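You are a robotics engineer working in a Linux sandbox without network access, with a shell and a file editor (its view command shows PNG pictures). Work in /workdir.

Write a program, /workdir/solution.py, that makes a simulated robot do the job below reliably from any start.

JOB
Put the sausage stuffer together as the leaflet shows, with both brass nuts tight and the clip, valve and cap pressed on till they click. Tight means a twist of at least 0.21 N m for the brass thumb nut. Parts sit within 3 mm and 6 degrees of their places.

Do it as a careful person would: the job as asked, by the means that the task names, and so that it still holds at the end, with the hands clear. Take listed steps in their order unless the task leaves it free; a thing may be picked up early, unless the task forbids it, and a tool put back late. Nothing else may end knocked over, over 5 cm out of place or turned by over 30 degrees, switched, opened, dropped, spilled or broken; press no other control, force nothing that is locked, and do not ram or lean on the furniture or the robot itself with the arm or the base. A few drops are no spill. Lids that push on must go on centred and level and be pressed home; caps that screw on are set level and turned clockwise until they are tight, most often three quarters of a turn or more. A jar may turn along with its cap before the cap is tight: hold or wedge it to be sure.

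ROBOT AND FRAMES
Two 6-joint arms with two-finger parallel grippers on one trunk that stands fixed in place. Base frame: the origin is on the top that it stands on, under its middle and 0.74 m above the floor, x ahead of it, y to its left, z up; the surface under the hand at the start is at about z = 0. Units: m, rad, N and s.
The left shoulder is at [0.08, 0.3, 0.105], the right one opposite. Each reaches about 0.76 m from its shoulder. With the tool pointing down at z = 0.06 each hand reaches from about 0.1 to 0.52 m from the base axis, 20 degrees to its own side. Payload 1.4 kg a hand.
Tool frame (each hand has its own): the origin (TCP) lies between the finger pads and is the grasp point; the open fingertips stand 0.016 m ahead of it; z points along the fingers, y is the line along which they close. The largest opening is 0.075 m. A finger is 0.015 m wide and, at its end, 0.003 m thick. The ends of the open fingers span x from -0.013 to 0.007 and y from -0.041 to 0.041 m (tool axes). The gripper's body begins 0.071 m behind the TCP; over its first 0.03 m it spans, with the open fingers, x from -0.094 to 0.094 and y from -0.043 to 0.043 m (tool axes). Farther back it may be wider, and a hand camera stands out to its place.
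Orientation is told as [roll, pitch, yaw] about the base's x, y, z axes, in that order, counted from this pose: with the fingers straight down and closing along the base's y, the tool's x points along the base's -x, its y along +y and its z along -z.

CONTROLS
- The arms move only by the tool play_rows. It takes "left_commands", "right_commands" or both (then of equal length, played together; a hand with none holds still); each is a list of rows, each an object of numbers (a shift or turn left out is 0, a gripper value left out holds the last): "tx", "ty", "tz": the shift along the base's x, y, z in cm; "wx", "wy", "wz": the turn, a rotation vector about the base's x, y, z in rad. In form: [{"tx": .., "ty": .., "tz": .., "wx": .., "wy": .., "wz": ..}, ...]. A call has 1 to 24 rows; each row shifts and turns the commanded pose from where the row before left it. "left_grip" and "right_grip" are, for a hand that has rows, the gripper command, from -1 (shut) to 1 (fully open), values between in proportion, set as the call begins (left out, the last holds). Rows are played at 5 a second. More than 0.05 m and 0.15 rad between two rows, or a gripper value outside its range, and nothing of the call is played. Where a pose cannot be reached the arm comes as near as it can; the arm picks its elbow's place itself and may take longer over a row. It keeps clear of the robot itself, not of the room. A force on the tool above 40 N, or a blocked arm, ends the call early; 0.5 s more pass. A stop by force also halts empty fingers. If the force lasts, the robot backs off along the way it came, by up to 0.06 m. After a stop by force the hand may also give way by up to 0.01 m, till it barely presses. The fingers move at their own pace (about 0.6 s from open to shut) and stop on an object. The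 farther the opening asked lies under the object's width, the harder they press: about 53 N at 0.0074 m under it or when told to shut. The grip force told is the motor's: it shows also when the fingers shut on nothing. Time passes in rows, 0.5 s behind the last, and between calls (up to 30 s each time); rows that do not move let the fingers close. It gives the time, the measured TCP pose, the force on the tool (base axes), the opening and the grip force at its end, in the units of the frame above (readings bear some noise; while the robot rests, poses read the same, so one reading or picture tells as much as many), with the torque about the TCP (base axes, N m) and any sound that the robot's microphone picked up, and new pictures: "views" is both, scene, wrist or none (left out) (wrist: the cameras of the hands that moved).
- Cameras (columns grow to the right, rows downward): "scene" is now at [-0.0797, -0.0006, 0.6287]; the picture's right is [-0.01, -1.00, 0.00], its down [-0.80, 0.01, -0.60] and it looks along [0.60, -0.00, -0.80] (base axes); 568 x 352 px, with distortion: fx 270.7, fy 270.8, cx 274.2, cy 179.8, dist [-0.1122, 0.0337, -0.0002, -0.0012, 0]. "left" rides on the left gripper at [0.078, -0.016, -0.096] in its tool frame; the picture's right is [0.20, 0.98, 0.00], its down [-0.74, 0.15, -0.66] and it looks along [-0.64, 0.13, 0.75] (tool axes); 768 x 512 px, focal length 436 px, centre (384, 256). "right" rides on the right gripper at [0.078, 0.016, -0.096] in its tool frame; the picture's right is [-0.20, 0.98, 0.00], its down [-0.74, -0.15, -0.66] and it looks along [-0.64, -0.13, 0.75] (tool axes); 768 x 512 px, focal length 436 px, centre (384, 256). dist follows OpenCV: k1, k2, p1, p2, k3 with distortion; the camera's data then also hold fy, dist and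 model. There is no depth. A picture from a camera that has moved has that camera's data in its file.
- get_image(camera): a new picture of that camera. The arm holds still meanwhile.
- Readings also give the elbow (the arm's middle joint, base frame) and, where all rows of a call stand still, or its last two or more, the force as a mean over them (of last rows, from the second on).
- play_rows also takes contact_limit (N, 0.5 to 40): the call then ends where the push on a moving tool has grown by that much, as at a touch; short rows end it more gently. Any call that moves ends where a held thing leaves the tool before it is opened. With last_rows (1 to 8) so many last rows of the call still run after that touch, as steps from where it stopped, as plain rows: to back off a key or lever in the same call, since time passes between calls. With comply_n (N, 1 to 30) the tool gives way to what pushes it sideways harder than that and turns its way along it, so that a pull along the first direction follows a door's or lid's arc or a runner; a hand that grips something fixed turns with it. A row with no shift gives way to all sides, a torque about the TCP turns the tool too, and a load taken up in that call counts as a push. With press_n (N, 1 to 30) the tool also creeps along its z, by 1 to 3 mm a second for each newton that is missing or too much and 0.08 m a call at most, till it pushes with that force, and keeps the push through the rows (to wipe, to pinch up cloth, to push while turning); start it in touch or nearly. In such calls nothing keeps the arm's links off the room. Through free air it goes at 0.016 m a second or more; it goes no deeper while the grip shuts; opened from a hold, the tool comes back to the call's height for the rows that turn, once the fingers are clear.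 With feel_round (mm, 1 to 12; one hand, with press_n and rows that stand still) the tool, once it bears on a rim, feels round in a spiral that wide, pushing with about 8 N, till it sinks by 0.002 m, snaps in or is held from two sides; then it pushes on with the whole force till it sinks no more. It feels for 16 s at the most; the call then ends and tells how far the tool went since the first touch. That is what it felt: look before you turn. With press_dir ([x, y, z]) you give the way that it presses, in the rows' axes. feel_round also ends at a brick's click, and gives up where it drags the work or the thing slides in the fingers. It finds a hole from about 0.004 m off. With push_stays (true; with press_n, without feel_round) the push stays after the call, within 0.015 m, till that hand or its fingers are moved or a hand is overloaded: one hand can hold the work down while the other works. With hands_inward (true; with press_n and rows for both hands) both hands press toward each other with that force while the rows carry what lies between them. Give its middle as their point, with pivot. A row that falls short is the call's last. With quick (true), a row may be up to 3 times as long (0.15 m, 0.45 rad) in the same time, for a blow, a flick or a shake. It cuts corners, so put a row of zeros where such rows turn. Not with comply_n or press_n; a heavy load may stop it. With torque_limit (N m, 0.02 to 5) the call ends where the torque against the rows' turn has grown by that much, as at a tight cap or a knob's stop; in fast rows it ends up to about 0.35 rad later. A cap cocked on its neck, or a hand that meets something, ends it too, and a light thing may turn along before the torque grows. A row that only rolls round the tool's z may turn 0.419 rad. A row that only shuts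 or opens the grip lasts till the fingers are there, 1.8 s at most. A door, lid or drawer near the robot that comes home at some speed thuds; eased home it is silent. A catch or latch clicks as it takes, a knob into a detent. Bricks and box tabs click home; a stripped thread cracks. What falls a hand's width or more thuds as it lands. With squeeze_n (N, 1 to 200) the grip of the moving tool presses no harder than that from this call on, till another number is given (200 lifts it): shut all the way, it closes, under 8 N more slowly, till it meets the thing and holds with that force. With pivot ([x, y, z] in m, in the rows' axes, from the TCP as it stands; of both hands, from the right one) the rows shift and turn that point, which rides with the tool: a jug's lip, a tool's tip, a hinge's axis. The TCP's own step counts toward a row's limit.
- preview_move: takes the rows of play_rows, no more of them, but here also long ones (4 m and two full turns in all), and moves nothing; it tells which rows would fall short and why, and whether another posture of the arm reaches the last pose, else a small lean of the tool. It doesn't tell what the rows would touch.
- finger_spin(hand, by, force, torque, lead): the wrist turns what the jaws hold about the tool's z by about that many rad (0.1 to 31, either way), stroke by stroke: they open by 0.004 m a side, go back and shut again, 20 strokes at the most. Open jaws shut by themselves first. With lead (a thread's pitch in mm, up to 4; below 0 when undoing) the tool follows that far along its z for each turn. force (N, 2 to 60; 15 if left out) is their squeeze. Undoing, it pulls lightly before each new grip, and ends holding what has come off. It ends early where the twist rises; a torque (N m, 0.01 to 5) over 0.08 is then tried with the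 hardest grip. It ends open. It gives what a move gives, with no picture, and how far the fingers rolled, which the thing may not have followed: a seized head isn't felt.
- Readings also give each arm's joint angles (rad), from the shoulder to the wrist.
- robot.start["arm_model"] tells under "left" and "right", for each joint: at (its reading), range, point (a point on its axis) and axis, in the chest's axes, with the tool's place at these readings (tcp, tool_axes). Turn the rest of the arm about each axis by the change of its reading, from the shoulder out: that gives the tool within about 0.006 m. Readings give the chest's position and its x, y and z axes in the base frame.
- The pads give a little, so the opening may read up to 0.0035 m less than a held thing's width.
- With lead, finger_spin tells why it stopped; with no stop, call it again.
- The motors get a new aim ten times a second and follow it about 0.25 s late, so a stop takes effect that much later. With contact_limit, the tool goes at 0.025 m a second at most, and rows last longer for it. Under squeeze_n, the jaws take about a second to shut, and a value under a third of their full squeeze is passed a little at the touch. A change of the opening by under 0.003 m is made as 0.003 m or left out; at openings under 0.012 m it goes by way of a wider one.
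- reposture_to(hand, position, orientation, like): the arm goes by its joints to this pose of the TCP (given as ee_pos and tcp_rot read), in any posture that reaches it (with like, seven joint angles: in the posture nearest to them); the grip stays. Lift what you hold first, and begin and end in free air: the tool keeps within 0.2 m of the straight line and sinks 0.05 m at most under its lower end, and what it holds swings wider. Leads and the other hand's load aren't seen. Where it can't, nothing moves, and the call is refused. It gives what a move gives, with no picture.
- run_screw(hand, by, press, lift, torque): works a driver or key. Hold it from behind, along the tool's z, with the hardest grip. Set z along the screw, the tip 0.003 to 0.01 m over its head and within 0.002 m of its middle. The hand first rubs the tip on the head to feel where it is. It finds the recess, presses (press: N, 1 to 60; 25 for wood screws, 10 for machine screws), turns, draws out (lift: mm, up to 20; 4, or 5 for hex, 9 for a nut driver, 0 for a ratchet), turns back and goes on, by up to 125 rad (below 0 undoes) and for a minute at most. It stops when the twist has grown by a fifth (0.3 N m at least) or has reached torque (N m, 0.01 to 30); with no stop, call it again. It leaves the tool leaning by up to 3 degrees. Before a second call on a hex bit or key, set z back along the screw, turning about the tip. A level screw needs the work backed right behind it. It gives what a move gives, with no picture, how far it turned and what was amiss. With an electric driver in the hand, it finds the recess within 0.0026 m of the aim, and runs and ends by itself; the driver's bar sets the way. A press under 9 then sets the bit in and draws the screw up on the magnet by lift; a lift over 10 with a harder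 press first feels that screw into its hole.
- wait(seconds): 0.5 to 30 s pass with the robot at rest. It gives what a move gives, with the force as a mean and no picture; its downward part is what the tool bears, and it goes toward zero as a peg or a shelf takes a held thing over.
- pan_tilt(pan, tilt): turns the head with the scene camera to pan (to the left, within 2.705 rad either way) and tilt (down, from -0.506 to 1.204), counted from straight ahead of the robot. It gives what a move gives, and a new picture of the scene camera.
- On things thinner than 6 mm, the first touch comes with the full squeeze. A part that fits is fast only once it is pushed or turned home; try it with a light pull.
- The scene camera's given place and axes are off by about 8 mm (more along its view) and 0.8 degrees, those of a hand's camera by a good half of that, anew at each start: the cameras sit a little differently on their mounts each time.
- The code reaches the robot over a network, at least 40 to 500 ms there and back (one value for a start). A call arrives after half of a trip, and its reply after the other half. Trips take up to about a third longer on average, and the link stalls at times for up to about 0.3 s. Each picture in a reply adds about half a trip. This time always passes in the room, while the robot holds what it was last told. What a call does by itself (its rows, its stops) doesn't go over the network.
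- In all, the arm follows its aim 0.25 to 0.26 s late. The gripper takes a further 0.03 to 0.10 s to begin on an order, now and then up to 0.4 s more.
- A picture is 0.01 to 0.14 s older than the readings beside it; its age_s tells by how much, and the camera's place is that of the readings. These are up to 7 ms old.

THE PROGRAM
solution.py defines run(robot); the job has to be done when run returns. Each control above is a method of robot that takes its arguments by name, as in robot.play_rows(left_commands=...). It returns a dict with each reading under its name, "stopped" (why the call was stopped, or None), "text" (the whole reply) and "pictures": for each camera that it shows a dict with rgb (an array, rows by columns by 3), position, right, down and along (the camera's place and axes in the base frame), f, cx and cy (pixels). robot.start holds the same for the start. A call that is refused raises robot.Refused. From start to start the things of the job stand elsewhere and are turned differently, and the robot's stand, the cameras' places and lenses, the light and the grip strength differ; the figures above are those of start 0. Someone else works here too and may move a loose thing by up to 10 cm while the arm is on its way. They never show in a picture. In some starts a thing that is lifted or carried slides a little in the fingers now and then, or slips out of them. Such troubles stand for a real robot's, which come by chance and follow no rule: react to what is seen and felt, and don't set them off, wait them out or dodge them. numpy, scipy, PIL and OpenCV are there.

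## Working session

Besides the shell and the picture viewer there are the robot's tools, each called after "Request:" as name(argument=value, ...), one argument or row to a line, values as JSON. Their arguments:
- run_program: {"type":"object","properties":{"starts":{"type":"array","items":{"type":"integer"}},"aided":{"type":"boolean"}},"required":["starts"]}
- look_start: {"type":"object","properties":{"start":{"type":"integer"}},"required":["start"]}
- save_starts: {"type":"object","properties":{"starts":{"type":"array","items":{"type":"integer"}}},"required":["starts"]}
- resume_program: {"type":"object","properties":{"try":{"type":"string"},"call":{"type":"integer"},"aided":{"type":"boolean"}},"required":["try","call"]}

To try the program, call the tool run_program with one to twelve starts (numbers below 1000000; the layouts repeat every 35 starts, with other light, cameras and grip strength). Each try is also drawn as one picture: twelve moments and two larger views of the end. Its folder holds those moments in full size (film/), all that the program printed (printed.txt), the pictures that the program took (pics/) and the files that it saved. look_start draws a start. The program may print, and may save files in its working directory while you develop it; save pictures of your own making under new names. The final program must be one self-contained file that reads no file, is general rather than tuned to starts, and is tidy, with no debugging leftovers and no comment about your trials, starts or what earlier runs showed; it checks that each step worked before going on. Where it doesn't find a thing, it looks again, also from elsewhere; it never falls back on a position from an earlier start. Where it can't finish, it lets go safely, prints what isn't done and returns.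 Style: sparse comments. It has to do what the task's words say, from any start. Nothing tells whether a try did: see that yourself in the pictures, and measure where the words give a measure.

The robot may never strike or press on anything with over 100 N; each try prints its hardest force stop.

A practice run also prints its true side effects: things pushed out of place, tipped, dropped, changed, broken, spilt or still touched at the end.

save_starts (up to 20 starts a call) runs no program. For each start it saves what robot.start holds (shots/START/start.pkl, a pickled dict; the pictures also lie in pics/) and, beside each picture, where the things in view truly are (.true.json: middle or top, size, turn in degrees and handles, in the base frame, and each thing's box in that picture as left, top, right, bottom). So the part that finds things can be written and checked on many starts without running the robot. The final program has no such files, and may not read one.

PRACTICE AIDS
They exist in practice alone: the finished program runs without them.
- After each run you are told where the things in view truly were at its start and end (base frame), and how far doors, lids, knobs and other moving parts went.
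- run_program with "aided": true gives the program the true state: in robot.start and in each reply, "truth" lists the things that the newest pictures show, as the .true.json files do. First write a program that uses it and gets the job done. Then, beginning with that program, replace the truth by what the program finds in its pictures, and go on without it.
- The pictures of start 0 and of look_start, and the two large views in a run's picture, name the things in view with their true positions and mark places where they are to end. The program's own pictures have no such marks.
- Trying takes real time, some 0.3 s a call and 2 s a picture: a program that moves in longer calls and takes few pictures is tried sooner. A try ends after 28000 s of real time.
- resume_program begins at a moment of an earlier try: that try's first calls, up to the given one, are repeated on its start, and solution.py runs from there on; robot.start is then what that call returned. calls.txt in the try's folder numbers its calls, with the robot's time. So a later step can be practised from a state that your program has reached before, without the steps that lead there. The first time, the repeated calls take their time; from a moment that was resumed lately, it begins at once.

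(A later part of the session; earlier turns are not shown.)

```bash
cd /workdir; grep -v "cand\|rub" runs/035_start12/log.txt | awk -F'[# ]' '$2>1255&&$2<1345' | cut -c1-200; grep -v "rub\|      saw" runs/035_start12/log.txt | awk -F'[# ]' '$2>1345' | grep -v "cand" | cut -c1-160 | head -120
```

```text
#1256 2390s at grasp [-1.   -0.54  0.58]
#1257 2391s width 11.00 12
#1259 2394s       saw rod sup 0.46 col 0.60 len 430 sur 0.7  [1.3 -0.5 -0.4 | -0.2 -0.5 -0.0]
#1266 2408s       saw rod sup 0.46 col 0.84 len 437 sur 6.6  [4.5 -0.1 -1.0 | -0.0 -2.0 -0.0]
#1272 2417s       saw rod sup 0.45 col 0.87 len 447 sur 5.8  [1.5 -0.0 0.0 | 0.0 -0.7 -0.0]
#1273 2417s       saw yoke sup 0.68 col 0.87 len 924 sur 1.9  [0.0 -0.0 0.0 | 0.0 -0.0 -0.0]
#1273 2417s       saw rod sup 0.32 col 0.75 len 376 sur 0.3  [1.1 -0.4 0.2 | -0.2 -0.5 -0.0]
#1273 2417s look rod [14.0 -13.1 95.1 | -3.1 -3.7 0.0]
#1276 2424s       saw rod sup 0.38 col 0.79 len 439 sur 2.6  [0.2 0.2 -0.0 | 0.1 -0.1 -0.0]
#1277 2424s       saw yoke sup 0.67 col 0.85 len 918 sur 1.1  [0.0 0.0 -0.0 | -0.0 -0.0 -0.0]
#1277 2424s       MISSED rod sup 0.17 col 0.80 len 386 sur 0.8  
#1277 2424s look rod [-0.6 -0.1 94.9 | -0.1 -0.2 0.0]
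#1279 2429s       saw rod sup 0.33 col 0.79 len 441 sur 3.1  [0.1 0.2 -0.0 | 0.1 -0.1 -0.0]
#1280 2429s       saw yoke sup 0.68 col 0.83 len 910 sur 1.6  [0.0 0.0 -0.0 | -0.0 -0.0 -0.0]
#1280 2429s       MISSED rod sup 0.13 col 0.80 len 392 sur 2.5  
#1280 2429s look rod [-3.3 2.7 94.5 | 0.6 0.4 0.0]
#1281 2434s    reply: stopped in row 4 (right hand): the force on the tool changed by as much as was asked
#1283 2435s       saw rod sup 0.40 col 0.79 len 442 sur 3.1  [0.5 0.2 -0.2 | 0.1 -0.2 0.0]
#1284 2435s       saw yoke sup 0.67 col 0.84 len 910 sur 4.0  [-0.0 -0.0 -0.0 | -0.0 -0.0 -0.1]
#1284 2435s       MISSED rod sup 0.16 col 0.83 len 374 sur 4.0  
#1284 2435s look rod [-4.7 4.9 94.6 | 1.0 0.6 0.0]
#1284 2435s probe True in by -5.16
#1287 2442s       saw rod sup 0.39 col 0.79 len 470 sur 8.1  [1.0 0.3 -0.0 | 0.2 -0.4 0.0]
#1288 2442s       saw yoke sup 0.67 col 0.84 len 918 sur 2.1  [-0.1 0.1 -0.0 | -0.0 -0.0 -0.0]
#1288 2442s       saw rod sup 0.26 col 0.67 len 335 sur 1.9  [3.1 -1.2 0.1 | -0.6 -1.6 0.0]
#1288 2442s look rod [19.4 -13.2 78.1 | -3.7 -4.4 -0.0]
#1288 2442s coaxed 0 [19.4 -13.2 78.1 | -3.7 -4.4 -0.0]
#1290 2447s       saw rod sup 0.41 col 0.77 len 447 sur 3.0  [0.1 0.1 -0.1 | 0.1 -0.1 -0.0]
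#1291 2447s       saw yoke sup 0.67 col 0.85 len 919 sur 1.9  [0.0 0.0 -0.0 | -0.0 -0.0 -0.1]
#1291 2447s       MISSED rod sup 0.17 col 0.80 len 393 sur 0.1  
#1291 2447s look rod [0.1 1.1 95.2 | 0.1 -0.1 -0.0]
#1293 2452s       saw rod sup 0.38 col 0.77 len 446 sur 3.2  [0.1 0.1 -0.3 | 0.1 0.0 -0.0]
#1294 2452s       saw yoke sup 0.66 col 0.84 len 909 sur 1.5  [0.0 0.0 -0.0 | -0.0 -0.0 -0.0]
#1294 2452s       MISSED rod sup 0.15 col 0.79 len 386 sur 2.0  
#1294 2452s look rod [-0.6 1.8 93.5 | 0.3 0.2 -0.0]
#1296 2458s       saw rod sup 0.38 col 0.77 len 459 sur 4.4  [0.6 0.2 -0.2 | 0.1 -0.2 0.0]
#1297 2458s       saw yoke sup 0.69 col 0.83 len 902 sur 1.3  [0.0 0.0 -0.0 | -0.0 -0.0 -0.0]
#1297 2458s       MISSED rod sup 0.17 col 0.71 len 367 sur 0.6  
#1297 2458s look rod [-0.9 -0.4 83.9 | 0.1 -0.1 0.0]
#1297 2458s probe False in by 5.64
#1300 2470s       saw yoke sup 0.61 col 0.26 len 917 sur 3.7  [-0.0 0.0 -0.0 | -0.0 0.0 0.4]
#1300 2470s       saw rod sup 0.39 col 0.92 len 236 sur 3.1  [-0.3 -0.1 -0.1 | 0.1 0.1 -0.0]
#1301 2470s       saw yoke sup 0.64 col 0.82 len 899 sur 1.0  [0.0 0.1 -0.0 | -0.0 -0.0 -0.0]
#1301 2470s       MISSED rod sup 0.22 col 0.19 len 101 sur 2.6  
#1301 2470s look rod [-8.9 5.2 9.7 | 1.1 1.9 -0.0]
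#1301 2470s slid False
#1303 2475s       saw yoke sup 0.67 col 0.42 len 1345 sur 1.8  [-0.1 0.0 -0.0 | -0.0 -0.0 0.2]
#1303 2475s       saw rod sup 0.47 col 0.93 len 183 sur 0.7  [-0.0 -0.1 0.3 | 0.0 -0.0 0.0]
#1304 2475s       saw yoke sup 0.65 col 0.83 len 894 sur 1.1  [0.0 0.0 -0.0 | 0.0 -0.0 -0.1]
#1304 2475s       saw rod sup 0.27 col 0.06 len 74 sur 2.9  [2.1 -0.8 0.1 | 0.3 0.4 0.0]
#1304 2475s look rod [-4.0 0.5 2.2 | 1.1 1.3 0.0]
#1304 2475s slid False
#1306 2479s       saw yoke sup 0.65 col 0.41 len 1355 sur 2.0  [-0.0 0.0 -0.0 | -0.0 -0.0 0.1]
#1306 2479s       saw rod sup 0.32 col 0.92 len 249 sur 1.0  [0.3 -0.0 0.2 | 0.0 -0.2 0.0]
#1307 2479s       saw yoke sup 0.63 col 0.81 len 888 sur 1.0  [0.1 0.0 -0.0 | 0.0 -0.0 -0.1]
#1307 2479s       saw rod sup 0.30 col 0.06 len 73 sur 0.5  [-0.6 0.2 0.0 | 0.2 0.5 -0.0]
#1307 2479s look rod [-3.4 -0.6 1.8 | 0.6 0.8 0.0]
#1307 2479s slid False
#1310 2484s       saw yoke sup 0.52 col 0.34 len 1786 sur 4.7  [0.4 -0.1 0.0 | -0.0 -0.0 -0.5]
#1310 2484s       saw rod sup 0.39 col 0.89 len 162 sur 0.6  [-0.1 -0.0 0.1 | 0.2 -0.0 -0.0]
#1310 2484s       MISSED nut sup 0.31 col 0.16 len 799 sur 3.1  
#1311 2484s       saw yoke sup 0.63 col 0.89 len 893 sur 2.1  [-0.1 0.1 -0.0 | 0.0 -0.0 0.1]
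#1311 2484s look rod [12.6 4.5 -9.9 | 0.3 -3.1 0.0]
#1311 2484s coaxed 0 [12.6 4.5 -9.9 | 0.3 -3.1 0.0]
#1313 2488s       saw yoke sup 0.48 col 0.29 len 1881 sur 3.5  [-0.0 -0.1 0.0 | 0.0 0.0 -0.1]
#1313 2488s       saw rod sup 0.42 col 0.91 len 115 sur 2.4  [0.4 0.2 0.1 | -0.4 0.0 0.0]
#1313 2488s       MISSED nut sup 0.33 col 0.24 len 884 sur 3.9  
#1314 2488s       saw yoke sup 0.63 col 0.87 len 899 sur 1.9  [-0.0 0.1 -0.0 | 0.0 -0.0 0.1]
#1314 2488s look rod [10.6 -1.0 -9.6 | -0.8 -2.0 -0.0]
#1314 2488s slid False
#1317 2495s       saw yoke sup 0.71 col 0.62 len 1246 sur 2.2  [-0.2 -0.1 0.0 | 0.0 -0.0 0.3]
#1317 2495s       MISSED rod sup 0.27 col 0.74 len 245 sur 5.8  
#1318 2495s       saw yoke sup 0.70 col 0.86 len 899 sur 1.1  [0.1 0.1 -0.0 | 0.0 -0.0 -0.0]
#1318 2495s       MISSED rod sup 0.24 col 0.39 len 130 sur 0.8  
#1318 2495s look rod [10.5 -1.1 -9.6 | -0.9 -2.0 -0.0]
#1318 2495s TROUBLE in hand the rod is not where it was
#1318 2495s TROUBLE the rod is not where it was
#1318 2495s LOST rod
#1327 2511s search [0.39 0.05 0.1 ] left
#1332 2518s search [ 0.35 -0.07  0.  ] left
#1341 2532s search [ 0.39 -0.47  0.  ] right
#1350 2546s search [0.58 0.27 0.  ] left
#1356 2557s search [0.39 0.05 0.1 ] left
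#1366 2575s search [ 0.59 -0.13  0.  ] right
#1371 2584s search [ 0.31 -0.04  0.  ] right
#1381 2602s search [0.32 0.46 0.  ] left
#1387 2615s search [0.39 0.05 0.1 ] left
#1397 2634s search [0.1  0.38 0.  ] right
#1408 2656s search [ 0.08 -0.21  0.  ] left
#1413 2664s search [ 0.08 -0.01  0.  ] left
#1418 2671s search [0.39 0.05 0.1 ] left
#1419 2671s       MISSED board sup 0.36 col 0.67 len 228 sur 0.7  
#1429 2695s search [0.08 0.37 0.  ] right
#1440 2718s search [0.14 0.09 0.  ] left
#1441 2718s       MISSED board sup 0.42 col 0.87 len 594 sur 2.9  
#1446 2731s search [0.15 0.1  0.  ] left
#1452 2743s search [0.39 0.05 0.1 ] left
#1462 2762s search [ 0.17 -0.37  0.  ] right
#1471 2777s search [0.2  0.54 0.  ] left
#1481 2796s search [ 0.08 -0.38  0.  ] left
#1487 2807s search [0.39 0.05 0.1 ] left
#1497 2828s search [ 0.12 -0.09  0.  ] right
#1503 2842s search [ 0.34 -0.46  0.  ] right
#1506 2846s search [ 0.48 -0.52  0.  ] right
#1511 2857s search [0.39 0.05 0.1 ] right
#1517 2871s search [ 0.37 -0.11  0.  ] right
#1518 2871s       MISSED board sup 0.27 col 0.69 len 656 sur 2.0  
#1522 2879s search [ 0.13 -0.1   0.  ] right
#1533 2902s search [0.09 0.2  0.  ] right
#1539 2914s search [0.39 0.05 0.1 ] right
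#1540 2914s FOUND rod [391.68  52.56 250.81] sup 0.45 col 0.80 len 408 sur 1.5 0
#1545 2926s inspect rod right
#1546 2926s       MISSED rod sup 0.21 col 0.05 len 468 sur 5.2  
#1546 2926s LOST rod
#1555 2943s search [0.57 0.53 0.  ] left
#1560 2949s search [0.53 0.07 0.  ] left
#1561 2949s       MISSED nut sup 0.34 col 0.90 len 676 sur 2.8  
#1569 2963s search [ 0.54 -0.25  0.  ] right
#1570 2963s       MISSED board sup 0.31 col 0.87 len 534 sur 21.4  
#1574 2972s search [0.39 0.05 0.1 ] right
#1584 2992s search [0.52 0.25 0.  ] left
#1585 2992s       MISSED nut sup 0.37 col 0.84 len 480 sur 2.7  
#1589 3000s search [0.69 0.28 0.  ] left
#1590 3000s TROUBLE the rod is nowhere to be seen
#1599 3015s search [ 0.69 -0.13  0.  ] right
#1600 3015s       MISSED leaflet sup 0.49 col 0.67 len 828 sur 60.9  
#1604 3021s search [0.39 0.05 0.1 ] right
#1613 3036s search [0.56 0.44 0.  ] left
#1622 3051s search [ 0.24 -0.32  0.  ] right
#1632 3071s search [0.12 0.23 0.  ] right
#1638 3083s search [0.39 0.05 0.1 ] right
#1649 3106s search [0.14 0.37 0.  ] right
#1655 3120s search [ 0.52 -0.13  0.  ] right
#1656 3120s       MISSED board sup 0.32 col 0.79 len 1325 sur 69.9  
#1664 3136s search [0.39 0.71 0.  ] left
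#1671 3154s search [0.39 0.05 0.1 ] left
#1677 3165s search [0.35 0.49 0.  ] left
#1686 3178s search [ 0.52 -0.49  0.  ] right
#1692 3193s search [ 0.28 -0.06  0.  ] right
#1695 3197s search [0.39 0.05 0.1 ] right
#1701 3210s search [ 0.4  -0.06  0.  ] right
#1706 3220s search [ 0.73 -0.41  0.  ] right
#1707 3220s       MISSED board sup 0.69 col 0.78 len 276 sur 41.7  
#1715 3233s search [0.31 0.51 0.  ] left
#1720 3242s search [0.39 0.05 0.1 ] left
#1721 3242s       MISSED board sup 0.28 col 0.82 len 204 sur 0.6  
#1725 3250s search [0.53 0.15 0.  ] left
#1735 3269s search [0.08 0.42 0.  ] right
#1745 3286s search [0.55 0.43 0.  ] left
#1751 3299s search [0.39 0.05 0.1 ] left
#1752 3299s       MISSED board sup 0.42 col 0.89 len 193 sur 0.6  
#1756 3307s search [0.53 0.63 0.  ] left
#1766 3325s search [ 0.2  -0.24  0.  ] right
#1776 3342s search [0.44 0.45 0.  ] left
#1781 3351s search [0.39 0.05 0.1 ] left
#1787 3363s search [ 0.53 -0.01  0.  ] left
#1788 3363s       MISSED nut sup 0.33 col 0.89 len 665 sur 1.6  
#1788 3363s       MISSED board sup 0.36 col 0.88 len 287 sur 0.4  
#1792 3371s search [0.15 0.63 0.  ] left
#1798 3382s search [0.13 0.49 0.  ] left
#1804 3397s search [0.39 0.05 0.1 ] left
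#1809 3408s search [0.71 0.48 0.  ] left
#1812 3412s search [0.63 0.66 0.  ] left
#1821 3429s search [ 0.48 -0.29  0.  ] right
#1822 3429s       MISSED board sup 0.32 col 0.68 len 633 sur 4.0  
#1822 3429s FOUND rod [716.85 -77.1    6.  ] sup 0.53 col 0.92 len 143 sur 0.6 1
#1826 3436s inspect rod right
#1827 3436s       MISSED leaflet sup 0.36 col 0.00 len 611 sur 0.9  
#1831 3442s inspect rod right
#1832 3442s TROUBLE there is no way to take the rod
#1835 3446s inspect rod right
#1836 3446s TROUBLE there is no way to take the rod
#1841 3452s inspect rod right
#1842 3452s       MISSED leaflet sup 0.31 col 0.00 len 573 sur 2.1  
#1842 3452s TROUBLE there is no way to take the rod
#1845 3456s inspect rod right
#1846 3456s       MISSED board sup 0.39 col 0.80 len 130 sur 1.0  
#1846 3456s TROUBLE there is no way to take the rod
#1849 3461s inspect rod right
#1850 3461s       MISSED leaflet sup 0.33 col 0.00 len 584 sur 1.5  
#1850 3461s TROUBLE there is no way to take the rod
#1853 3465s inspect rod right
#1854 3465s TROUBLE there is no way to take the rod
#1857 3470s inspect rod right
#1858 3470s       MISSED leaflet sup 0.30 col 0.01 len 607 sur 3.2  
#1858 3470s TROUBLE there is no way to take the rod
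#1861 3474s inspect rod right
#1862 3474s       MISSED board sup 0.40 col 0.80 len 128 sur 0.8  
#1862 3474s TROUBLE there is no way to take the rod
#1865 3478s inspect rod right
#1866 3478s       MISSED leaflet sup 0.32 col 0.00 len 594 sur 3.0  
#1866 3478s TROUBLE there is no way to take the rod
#1869 3482s inspect rod right
#1870 3482s TROUBLE there is no way to take the rod
```

```bash
cd /workdir; ls; wc -l src/*.py; ls runs | tail -20; diff -r src /tmp/src_035 && echo same
```

```text
build.py
dev
pics
runs
shots
solution.py
src
start0
tab.py
   241 src/a_geometry.py
   151 src/b_shapes.py
   116 src/d_arm.py
   159 src/e_filter.py
   310 src/f_vision.py
   195 src/g_motion.py
   286 src/h_world.py
   224 src/i_find.py
   365 src/j_plan.py
    83 src/k_steps.py
   488 src/m_handle.py
   272 src/n_job.py
  2890 total
032_start25
032_start26
032_start27
032_start31
032_start33
032_start7
033_start21
034_start21
035_start12
035_start13
035_start14
035_start15
035_start16
035_start17
035_start18
035_start19
035_start20
035_start22
035_start25
035_start26
same
```

```bash
cd /workdir; cat src/a_geometry.py src/b_shapes.py
```

```text
"""Assembles the sausage stuffer: model-based vision, planned grasps and guarded insertions."""
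import collections
import functools
import itertools
import re

import cv2
import numpy as np
from scipy import ndimage
from scipy.sparse import csgraph
from scipy.spatial import cKDTree

MM = 1e-3
DEG = np.pi / 180
EX, EY, EZ = np.eye(3)


# ---------------------------------------------------------------- poses

def norm(v):
    return np.sqrt(np.einsum('...i,...i->...', v, v))


def unit(v):
    v = np.asarray(v, float)
    return v / np.maximum(np.linalg.norm(v, axis=-1, keepdims=True), 1e-12)


def rot(w):
    return cv2.Rodrigues(np.asarray(w, float))[0]


def rotvec(R):
    w = np.array([R[2, 1] - R[1, 2], R[0, 2] - R[2, 0], R[1, 0] - R[0, 1]]) / 2
    angle = np.arctan2(norm(w), (np.trace(R) - 1) / 2)
    return unit(w) * angle if angle < 3 else cv2.Rodrigues(np.array(R))[0].ravel()


def about_axis(k, angle):
    i, j = (k + 1) % 3, (k + 2) % 3
    R = np.zeros(np.shape(angle) + (3, 3))
    R[..., k, k] = 1
    R[..., i, i] = R[..., j, j] = np.cos(angle)
    R[..., j, i] = np.sin(angle)
    R[..., i, j] = -R[..., j, i]
    return R


rx, ry, rz = (functools.partial(about_axis, k) for k in range(3))


def pose(p=(0, 0, 0), R=np.eye(3)):
    T = np.zeros(np.broadcast_shapes(np.shape(p)[:-1], np.shape(R)[:-2]) + (4, 4))
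    T[..., :3, :3], T[..., :3, 3], T[..., 3, 3] = R, p, 1
    return T


def inv(T):
    return np.linalg.inv(T)


def apply(T, points):
    return np.asarray(points) @ T[:3, :3].T + T[:3, 3]


def shifted(T, d):
    return pose(T[..., :3, 3] + d, T[..., :3, :3])


def turned(T, w, about):
    R = rot(w)
    return pose(about + R @ (T[:3, 3] - about), R @ T[:3, :3])


def skew(v):
    return np.array([[0, -v[2], v[1]], [v[2], 0, -v[0]], [-v[1], v[0], 0]])


def arc_factor(w):
    angle, W = max(norm(w), 1e-4), skew(w)
    return np.eye(3) + (1 - np.cos(angle)) / angle ** 2 * W + (angle - np.sin(angle)) / angle ** 3 * W @ W


def nudge(twist):
    return pose(arc_factor(twist[3:]) @ twist[:3], rot(twist[3:]))


def twist_between(A, B):
    """The twist, in A's axes, for which A @ nudge(twist) is B."""
    D = inv(A) @ B
    w = rotvec(D[:3, :3])
    return np.r_[np.linalg.solve(arc_factor(w), D[:3, 3]), w]


def blend(A, B, t):
    R = rot(t * rotvec(B[:3, :3] @ A[:3, :3].T)) @ A[:3, :3]
    return pose(A[:3, 3] + t * (B[:3, 3] - A[:3, 3]), R)


def line(A, B, step, turn=0.08):
    """Poses from just after A up to B."""
    count = max(norm(B[:3, 3] - A[:3, 3]) / step, norm(twist_between(A, B)[3:]) / turn, 1)
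    return [blend(A, B, t) for t in np.linspace(0, 1, int(np.ceil(count)) + 1)[1:]]


def spread(shift, turn):
    """Covariance of a twist from deviations in mm and degrees."""
    return np.diag(np.r_[np.broadcast_to(shift, 3) * MM, np.broadcast_to(turn, 3) * DEG] ** 2)


def adjoint(T):
    A = np.zeros((6, 6))
    A[:3, :3] = A[3:, 3:] = T[:3, :3]
    A[:3, 3:] = skew(T[:3, 3]) @ T[:3, :3]
    return A


def swing(a, b):
    """The shortest turn, as a rotation vector, that takes direction a to b."""
    w = np.cross(a, b)
    return unit(w) * np.arctan2(norm(w), np.dot(a, b))


def wrap(a):
    return (a + np.pi) % (2 * np.pi) - np.pi


# ---------------------------------------------------------------- meshes

def filleted(corners, steps=4):
    """Turns (x, y[, radius]) corners into a polyline with arcs."""
    out = []
    for i, c in enumerate(corners):
        p = np.array(c[:2], float)
        if len(c) < 3:
            out.append(p)
            continue
        a, b = (unit(np.array(corners[k % len(corners)][:2]) - p) for k in (i - 1, i + 1))
        half = np.arccos(a @ b) / 2
        centre = p + unit(a + b) * c[2] / np.sin(half)
        u, v = (p + d * c[2] / np.tan(half) - centre for d in (a, b))
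        out += [centre + c[2] * unit(u + (v - u) * t) for t in np.linspace(0, 1, steps + 1)]
    return np.array(out)


def lathe(profile, at=(0, 0, 0), R=np.eye(3), n=36):
    """A turned solid; the (r, z) profile runs out along the foot and up the outside."""
    a = np.arange(n) * 2 * np.pi / n
    rings = [np.c_[r * np.cos(a), r * np.sin(a), np.full(n, z)] for r, z in filleted(profile)]
    return np.array(rings) @ R.T + at


def slab(width, depth, corner, profile, at=(0, 0, 0), R=np.eye(3)):
    """A rounded rectangle swept along an (inset, z) profile; an inset of 99 closes it."""
    rings = []
    for inset, z in filleted(profile):
        w, d = max(width / 2 - inset, 1e-3), max(depth / 2 - inset, 1e-3)
        r = min(corner, w / 2, d / 2)
        loop = filleted([(w, -d, r), (w, d, r), (-w, d, r), (-w, -d, r)])
        rings.append(np.c_[loop, np.full(len(loop), z)])
    return np.array(rings) @ R.T + at


def prism(outline, z0, z1, at=(0, 0, 0), R=np.eye(3)):
    loop = filleted(outline)
    middle = np.tile(loop.mean(0), (len(loop), 1))
    rings = [np.c_[xy, np.full(len(loop), z)] for xy, z in ((middle, z0), (loop, z0), (loop, z1), (middle, z1))]
    return np.array(rings) @ R.T + at


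def box(x0, x1, y0, y1, z0, z1):
    (x0, x1), (y0, y1) = sorted((x0, x1)), sorted((y0, y1))
    return prism([(x1, y0), (x1, y1), (x0, y1), (x0, y0)], z0, z1)


class Mesh:
    """Quads and edges of some lofts, given in mm as (colour, rings) pairs."""

    def __init__(self, lofts):
        quads, normals, ends, sides, colours = [], [], [], [], []
        for colour, G in lofts:
            G = G * MM
            H = np.roll(G, -1, 1)
            N = unit(np.cross(H[1:] - G[:-1], G[1:] - H[:-1]))
            quads.append(np.stack([G[:-1], H[:-1], H[1:], G[1:]], 2).reshape(-1, 4, 3))
            normals.append(N.reshape(-1, 3))
            colours += [colour] * len(normals[-1])
            rim = np.concatenate([np.zeros_like(N[:1]), N, np.zeros_like(N[:1])])
            for a, b, m, n in ((G, H, rim[:-1], rim[1:]), (G[:-1], G[1:], np.roll(N, 1, 1), N)):
                ends.append(np.stack([a, b], 2).reshape(-1, 2, 3))
                sides.append(np.stack([m, n], 2).reshape(-1, 2, 3))
        self.quads, self.normals = np.concatenate(quads), np.concatenate(normals)
        self.ends, self.sides = np.concatenate(ends), np.concatenate(sides)
        self.colours = np.array(colours)
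        self.area = norm(np.cross(self.quads[:, 2] - self.quads[:, 0], self.quads[:, 3] - self.quads[:, 1])) / 2
        self.real = norm(self.ends[:, 1] - self.ends[:, 0]) > 0.05 * MM
        self.crease = (self.sides[:, 0] * self.sides[:, 1]).sum(1) < np.cos(33 * DEG)
        self.vertices = np.unique(self.quads.reshape(-1, 3).round(5), axis=0)
        self.centre = (self.vertices.min(0) + self.vertices.max(0)) / 2
        self.radius = norm(self.vertices - self.centre).max()

    def surface(self, step):
        """Evenly spread surface points with their normals and colours."""
        q = self.quads
        nu = np.ceil(np.maximum(norm(q[:, 1] - q[:, 0]), norm(q[:, 2] - q[:, 3])) / step * 1.5).astype(int)
        nv = np.ceil(np.maximum(norm(q[:, 3] - q[:, 0]), norm(q[:, 2] - q[:, 1])) / step * 1.5).astype(int)
        count = nu * nv * (self.area > 1e-9)
        face = np.repeat(np.arange(len(q)), count)
        k = np.arange(len(face)) - np.repeat(np.cumsum(count) - count, count)
        u, v = ((k % nu[face] + 0.5) / nu[face])[:, None], ((k // nu[face] + 0.5) / nv[face])[:, None]
        p = (q[face, 0] * (1 - u) + q[face, 1] * u) * (1 - v) + (q[face, 3] * (1 - u) + q[face, 2] * u) * v
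        cells = np.c_[np.floor(p / step), np.round(0.7 * self.normals[face])].astype(int)
        keep = np.unique(cells, axis=0, return_index=True)[1]
        return p[keep], self.normals[face[keep]], self.colours[face[keep]]

    def outline(self, eye):
        """Edges that show as lines from a point in the mesh's own frame."""
        facing = (self.sides * (eye - self.ends[:, :1])).sum(2) > 0
        contour = facing[:, 0] != facing[:, 1]
        return np.flatnonzero(self.real & (contour | (self.crease & facing.any(1))))

    def first_hit(self, T, rays):
        """Depth at which camera rays (z = 1) meet the mesh, posed at T in the camera's frame."""
        depth = np.full(len(rays), np.inf)
        centre = apply(T, self.centre)
        near = np.flatnonzero(norm(np.cross(unit(rays), centre)) < self.radius)
        if not len(near):
            return depth
        eye = inv(T)[:3, 3]
        offset = (self.normals * (self.quads[:, 0] - eye)).sum(1)
        front = (offset < 0) & (self.area > 1e-9)
        q = self.quads[front] - eye
        walls = np.cross(np.roll(q, -1, 1), q).astype(np.float32)
        d = rays[near] @ T[:3, :3]
        inside = np.ones((len(d), len(q)), bool)
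        for k in range(4):
            inside &= d.astype(np.float32) @ walls[:, k].T >= -1e-11
        i, j = np.nonzero(inside)
        t = offset[front][j] / np.minimum((d[i] * self.normals[front][j]).sum(1), -1e-9)
        np.minimum.at(depth, near[i], t)
        return depth


# ---------------------------------------------------------------- parts

RED, STEEL, MEAT, WHITE, BLUE, BRASS, BLACK, WOOD, PAPER, TABLE, HOLE = range(11)
FRONT = rx(np.pi / 2)
UPRIGHT, ON_SIDE, UPSIDE_DOWN = np.eye(3), rx(np.pi / 2), rx(np.pi)
ALL_ROUND = rz(np.arange(24) * 15 * DEG)
HALF_TURN = rz(np.array([0, np.pi]))
SLANTS = ry(np.array([-90, -67, -45, -22, 22, 45, 67, 90]) * DEG) @ EX
VENT = np.array([24.4, 0, 18])

# Where to pinch a part (mm): the middle, the closing axis, the width, and half the faces' length and height
Site = collections.namedtuple('Site', 'centre axis width half_length half_height cost rough', defaults=[0, False])


class Shape:
    """A part's looks and bulk, the turns that leave it alike, how it can lie and where it can be pinched."""

    def __init__(self, lofts, alike=(UPRIGHT,), rests=(UPRIGHT,), sites=(), lean=180, glare=0.1, key=None, rough=()):
        self.mesh, self.glare = Mesh(lofts), glare * MM
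        self.rough_sites = [self.rough_site(axis) for axis in rough]
        self.alike, self.round, self.sites, self.lean = pose(R=np.array(alike)), len(alike) > 4, sites, lean
        self.rests = [pose(-(self.mesh.vertices @ R[2]).min() * EZ, R) for R in rests]
        self.cell = np.clip(self.mesh.radius / 30, 2.5 * MM, 6 * MM)
        skin = self.mesh.surface(self.cell / 2.5)[0]
        self.tree, self.corner = cKDTree(skin), skin.min(0) - 0.08
        empty = np.ones(np.ceil((skin.max(0) + 0.08 - self.corner) / self.cell).astype(int), bool)
        empty[tuple(((skin - self.corner) / self.cell).astype(int).T)] = False
        self.field = (ndimage.distance_transform_edt(empty) * self.cell).astype(np.float32)
        self.cloud = self.mesh.surface(np.clip(self.mesh.radius / 10, 3 * MM, 8 * MM))[0]
        self.corners = np.array(list(itertools.product(*zip(skin.min(0), skin.max(0)))))
        self.patches = self.mesh.surface(self.mesh.radius / 12)
        self.key, point = key or (lofts[0][0], self.patches[0][self.patches[2] == lofts[0][0]].mean(0) / MM)
        self.key_point = np.multiply(point, MM)

    def rough_site(self, axis):
        """A pinch across the whole part, which may turn it but gets it out of a corner."""
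        reach = (self.mesh.vertices - self.mesh.centre) @ axis
        centre = self.mesh.centre + axis * (reach.max() + reach.min()) / 2
        return Site(centre / MM, axis, round(np.ptp(reach) / MM), 3, 3, 5 + 4 * abs(axis[0] * axis[2]), True)

    def angle_between(self, A, B):
        """How far two poses are turned from each other, short of the turns that leave the part alike."""
        traces = np.einsum('nij,ij->n', self.alike[:, :3, :3], A[:3, :3].T @ B[:3, :3])
        return np.arccos(np.clip(A[:3, 2] @ B[:3, 2] if self.round else (traces.max() - 1) / 2, -1, 1))

    def distance(self, points):
        cells = np.clip(((points - self.corner) / self.cell).astype(int), 0, np.array(self.field.shape) - 1)
        d = self.field[cells[..., 0], cells[..., 1], cells[..., 2]]
        near = d < 2.1 * self.cell
        d[near] = self.tree.query(points[near])[0]
        return d


def frame_shape():
    ring = [[(r * np.cos(a), r * np.sin(a), z) for r, z in ((39.7, 14), (39.7, 25.8), (46, 25.8), (46, 14))]
            for a in np.linspace(-54.6, 234.6, 56) * DEG]
    rim = [[(x * (37.1 + out), y * (26.3 + out) - 115, z) for x, y in ((1, -1), (1, 1), (-1, 1), (-1, -1))]
           for out, z in ((3.3, 14), (3.3, 17.2), (0, 17.2), (0, 14))]
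    post = [(12, 14), (12, 17.8), (9, 20.1), (9, 144), (3.7, 144), (3.7, 170), (2.5, 171.3), (0, 171.3)]
    lofts = [(RED, slab(179.7, 209.6, 4.1, [(120, 1.4), (0, 1.4, 4.2), (0, 14, 4.2), (120, 14)], at=(0, -45, 0))),
             (RED, np.array(ring)), (RED, np.array(rim))]
    for s in (-1, 1):
        lofts += [(RED, box(s * 23.5, s * 29.8, -51.7, -34.3, 14, 27.4)), (STEEL, lathe(post, at=(s * 70, 0, 0)))]
    return Shape(lofts, glare=0.3)


def barrel_shape():
    lofts = [(MEAT, lathe([(37.3, 95), (37.3, 71), (0, 71)], n=72)),
             (STEEL, lathe([(0, 0), (39.5, 0), (39.5, 95), (37.3, 95)], n=72)),
             (STEEL, box(-22, 22, -45.4, -33, 3.5, 41)), (STEEL, box(-22, 22, -53.4, -45.4, 3.5, 6.5))]
    for s in (-1, 1):
        lofts += [(STEEL, box(s * 18, s * 22.1, -53.4, -45.4, 6.5, 41)),
                  (STEEL, box(s * 13.5, s * 18, -53.4, -50.6, 6.5, 39))]
    return Shape(lofts, sites=[Site(R @ (38.4, 0, 85), R @ EX, 2.2, 1, 10) for R in ALL_ROUND],
                 lean=40, glare=0.4, key=(MEAT, (0, 0, 95)))


def horn_shape():
    flange = prism([(16.9 * x, 16.9 * y, 4.5) for x, y in ((1, -1), (1, 1), (-1, 1), (-1, -1))], 0, 4, R=FRONT)
    tube = lathe([(12.6, 4), (8.05, 32.5), (6.6, 86), (5.4, 86), (5.4, 60)], R=FRONT)
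    return Shape([(WHITE, flange), (WHITE, tube)], ry(np.arange(4) * np.pi / 2), (rx(7.2 * DEG), rx(-np.pi / 2)),
                 [Site((0, -24, 0), EX, 21, 8, 0), Site((0, -44, 0), EX, 16, 10, 0, 1.5)])


def clip_shape():
    lofts = [(BLACK, slab(52, 14.6, 1.9, [(99, 8.9), (0, 8.9), (0, 17.7, 1.9), (99, 17.7)]))]
    lofts += [(BLACK, box(s * 22.7, s * 26, -7.15, 7.15, 0, 8.9)) for s in (-1, 1)]
    return Shape(lofts, HALF_TURN, (UPRIGHT, ON_SIDE, UPSIDE_DOWN), [Site((0, 0, 9), EX, 52, 6, 8)],
                 rough=[EY, EZ, -EZ])


def piston_shape():
    return Shape([(WHITE, lathe([(0, 0), (36, 0, 1.5), (36, 6)], n=64)), (BLUE, lathe([(36, 6), (36, 11)], n=64)),
                  (WHITE, lathe([(36, 11), (36, 18, 1), (11, 18)], n=64)),
                  (WHITE, lathe([(11, 18), (11, 36), (4.9, 36), (4.9, 18)])),
                  (HOLE, lathe([(3.05, 0), (3.05, -18)], at=VENT, n=20))],
                 sites=[Site((0, 0, 28), R @ EX, 22, 0, 8) for R in ALL_ROUND[:12]], lean=50)


def yoke_shape():
    lofts = [(RED, box(-86, 86, -15.9, 15.9, 0.3, 9.7)), (RED, box(-19.8, 33.8, -21.9, 21.9, 10, 45)),
             (STEEL, lathe([(9, 22), (9, 43.9), (0, 43.9)], at=(16, 0, 28.2), R=FRONT)),
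             (STEEL, box(11.4, 20.6, -67.9, -43.9, 23.6, 32.8))]
    lofts += [(HOLE, lathe([(r, z), (r, 0)], at=(x, 0, 0), n=24))
              for x, r, z in ((-70, 4.9, 9.7), (70, 4.9, 9.7), (0, 6.5, 45))]
    return Shape(lofts, lean=60, sites=[Site((7, -3, 33), EX, 53.6, 10, 12), Site((-5, 0, 35), EY, 43.8, 10, 10, 0.4)])


def crank_shape():
    socket = [[(5.2 * x, y, 5.2 * z) for x, z in ((1, -1), (1, 1), (-1, 1), (-1, -1))] for y in (0, -22)]
    grip = [(0, 19.8), (5.4, 19.8), (10.3, 27.2), (10.3, 60.6), (5.85, 65), (0, 65)]
    return Shape([(STEEL, lathe([(0, 0), (11, 0), (11, 22), (0, 22)], R=FRONT)), (HOLE, np.array(socket)),
                  (STEEL, box(8, 77.7, -19.8, -15.7, -6.4, 6.4)), (BLACK, lathe(grip, at=(70, 0, 0), R=FRONT))],
                 rests=(UPRIGHT, ry(np.pi)), glare=0.4, key=(BLACK, (70, -43, 0)),
                 sites=[Site((33, -17.7, 0), EY, 4.2, 12, 6.4), Site((70, -43, 0), EX, 20.6, 14, 0, 2)])


def rod_shape():
    profile = [(0, 0), (4.5, 0), (4.5, 21), (5.8, 24), (5.8, 115), (6, 116), (6, 129, 1), (0, 129)]
    return Shape([(STEEL, lathe(profile, n=20))], ALL_ROUND, (ON_SIDE,), [Site((0, 0, 120), EX, 12, 0, 8)], glare=0.4)


def board_shape():
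    return Shape([(WOOD, slab(269.6, 67.3, 2, [(150, 0), (0, 0), (0, 10, 1.5), (150, 10)])),
                  (WOOD, lathe([(15.9, 10), (15.9, 34), (5, 34), (5, 10)], at=(-105, 0, 0))),
                  (WOOD, lathe([(8, 10), (8, 17), (3, 17), (3, 10)], at=(-52.5, 0, 0)))], key=(WOOD, (0, 0, 10)))


@functools.lru_cache()
def shapes():
    lying = (UPRIGHT, ON_SIDE, UPSIDE_DOWN)
    pan = [(99, 0), (0, 0, 1.5), (0, 10), (0.25, 13.7), (1.9, 13.7), (2, 2, 1.5), (99, 2)]
    valve = [(0, -4.8), (2.2, -4.8), (2.75, -3.8), (2.75, 0), (7, 0), (7, 15.6, 1.9), (0, 15.6)]
    nut = [(3.9, 0), (11, 0), (11, 5.1), (13.6, 5.1), (13.6, 15.6), (11.8, 18), (3.9, 18), (3.9, 0)]
    cap = [(6, 0), (11, 0), (11, 21.1, 6.9), (0, 21.1)]
    sheet = slab(420, 297, 1, [(250, -2), (0, -2), (0, 0), (250, 0)], at=rx(63 * DEG) @ (0, 148.5, 0), R=rx(63 * DEG))
    return dict(
        frame=frame_shape(), barrel=barrel_shape(), horn=horn_shape(), clip=clip_shape(), piston=piston_shape(),
        yoke=yoke_shape(), crank=crank_shape(), rod=rod_shape(), board=board_shape(),
        leaflet=Shape([(PAPER, sheet)], glare=3),
        pan=Shape([(STEEL, slab(72, 50, 4.7, pan))], HALF_TURN, lean=60, glare=0.8,
                  sites=[Site((0, 0, 8), EY, 50, 12, 6), Site((34.8, 0, 8), EX, 2.4, 8, 6, 1),
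                         Site((0, 23.8, 8), EY, 2.4, 12, 6, 1), Site((-34.8, 0, 8), EX, 2.4, 8, 6, 1),
                         Site((0, -23.8, 8), EY, 2.4, 12, 6, 1)]),
        valve=Shape([(BLUE, lathe(valve, n=24))], ALL_ROUND, lying[1:], [Site((0, 0, 7.5), EX, 14, 0, 7)],
                    rough=SLANTS),
        nut=Shape([(BRASS, lathe(nut))], ALL_ROUND, lying, [Site((0, 0, 10.4), EX, 27.4, 0, 5.3)], glare=0.25,
                  rough=SLANTS[[0, -1]]),
        cap=Shape([(BLACK, lathe(cap))], ALL_ROUND, lying, [Site((0, 0, 8.5), EX, 22, 0, 8.5)], rough=SLANTS))
```

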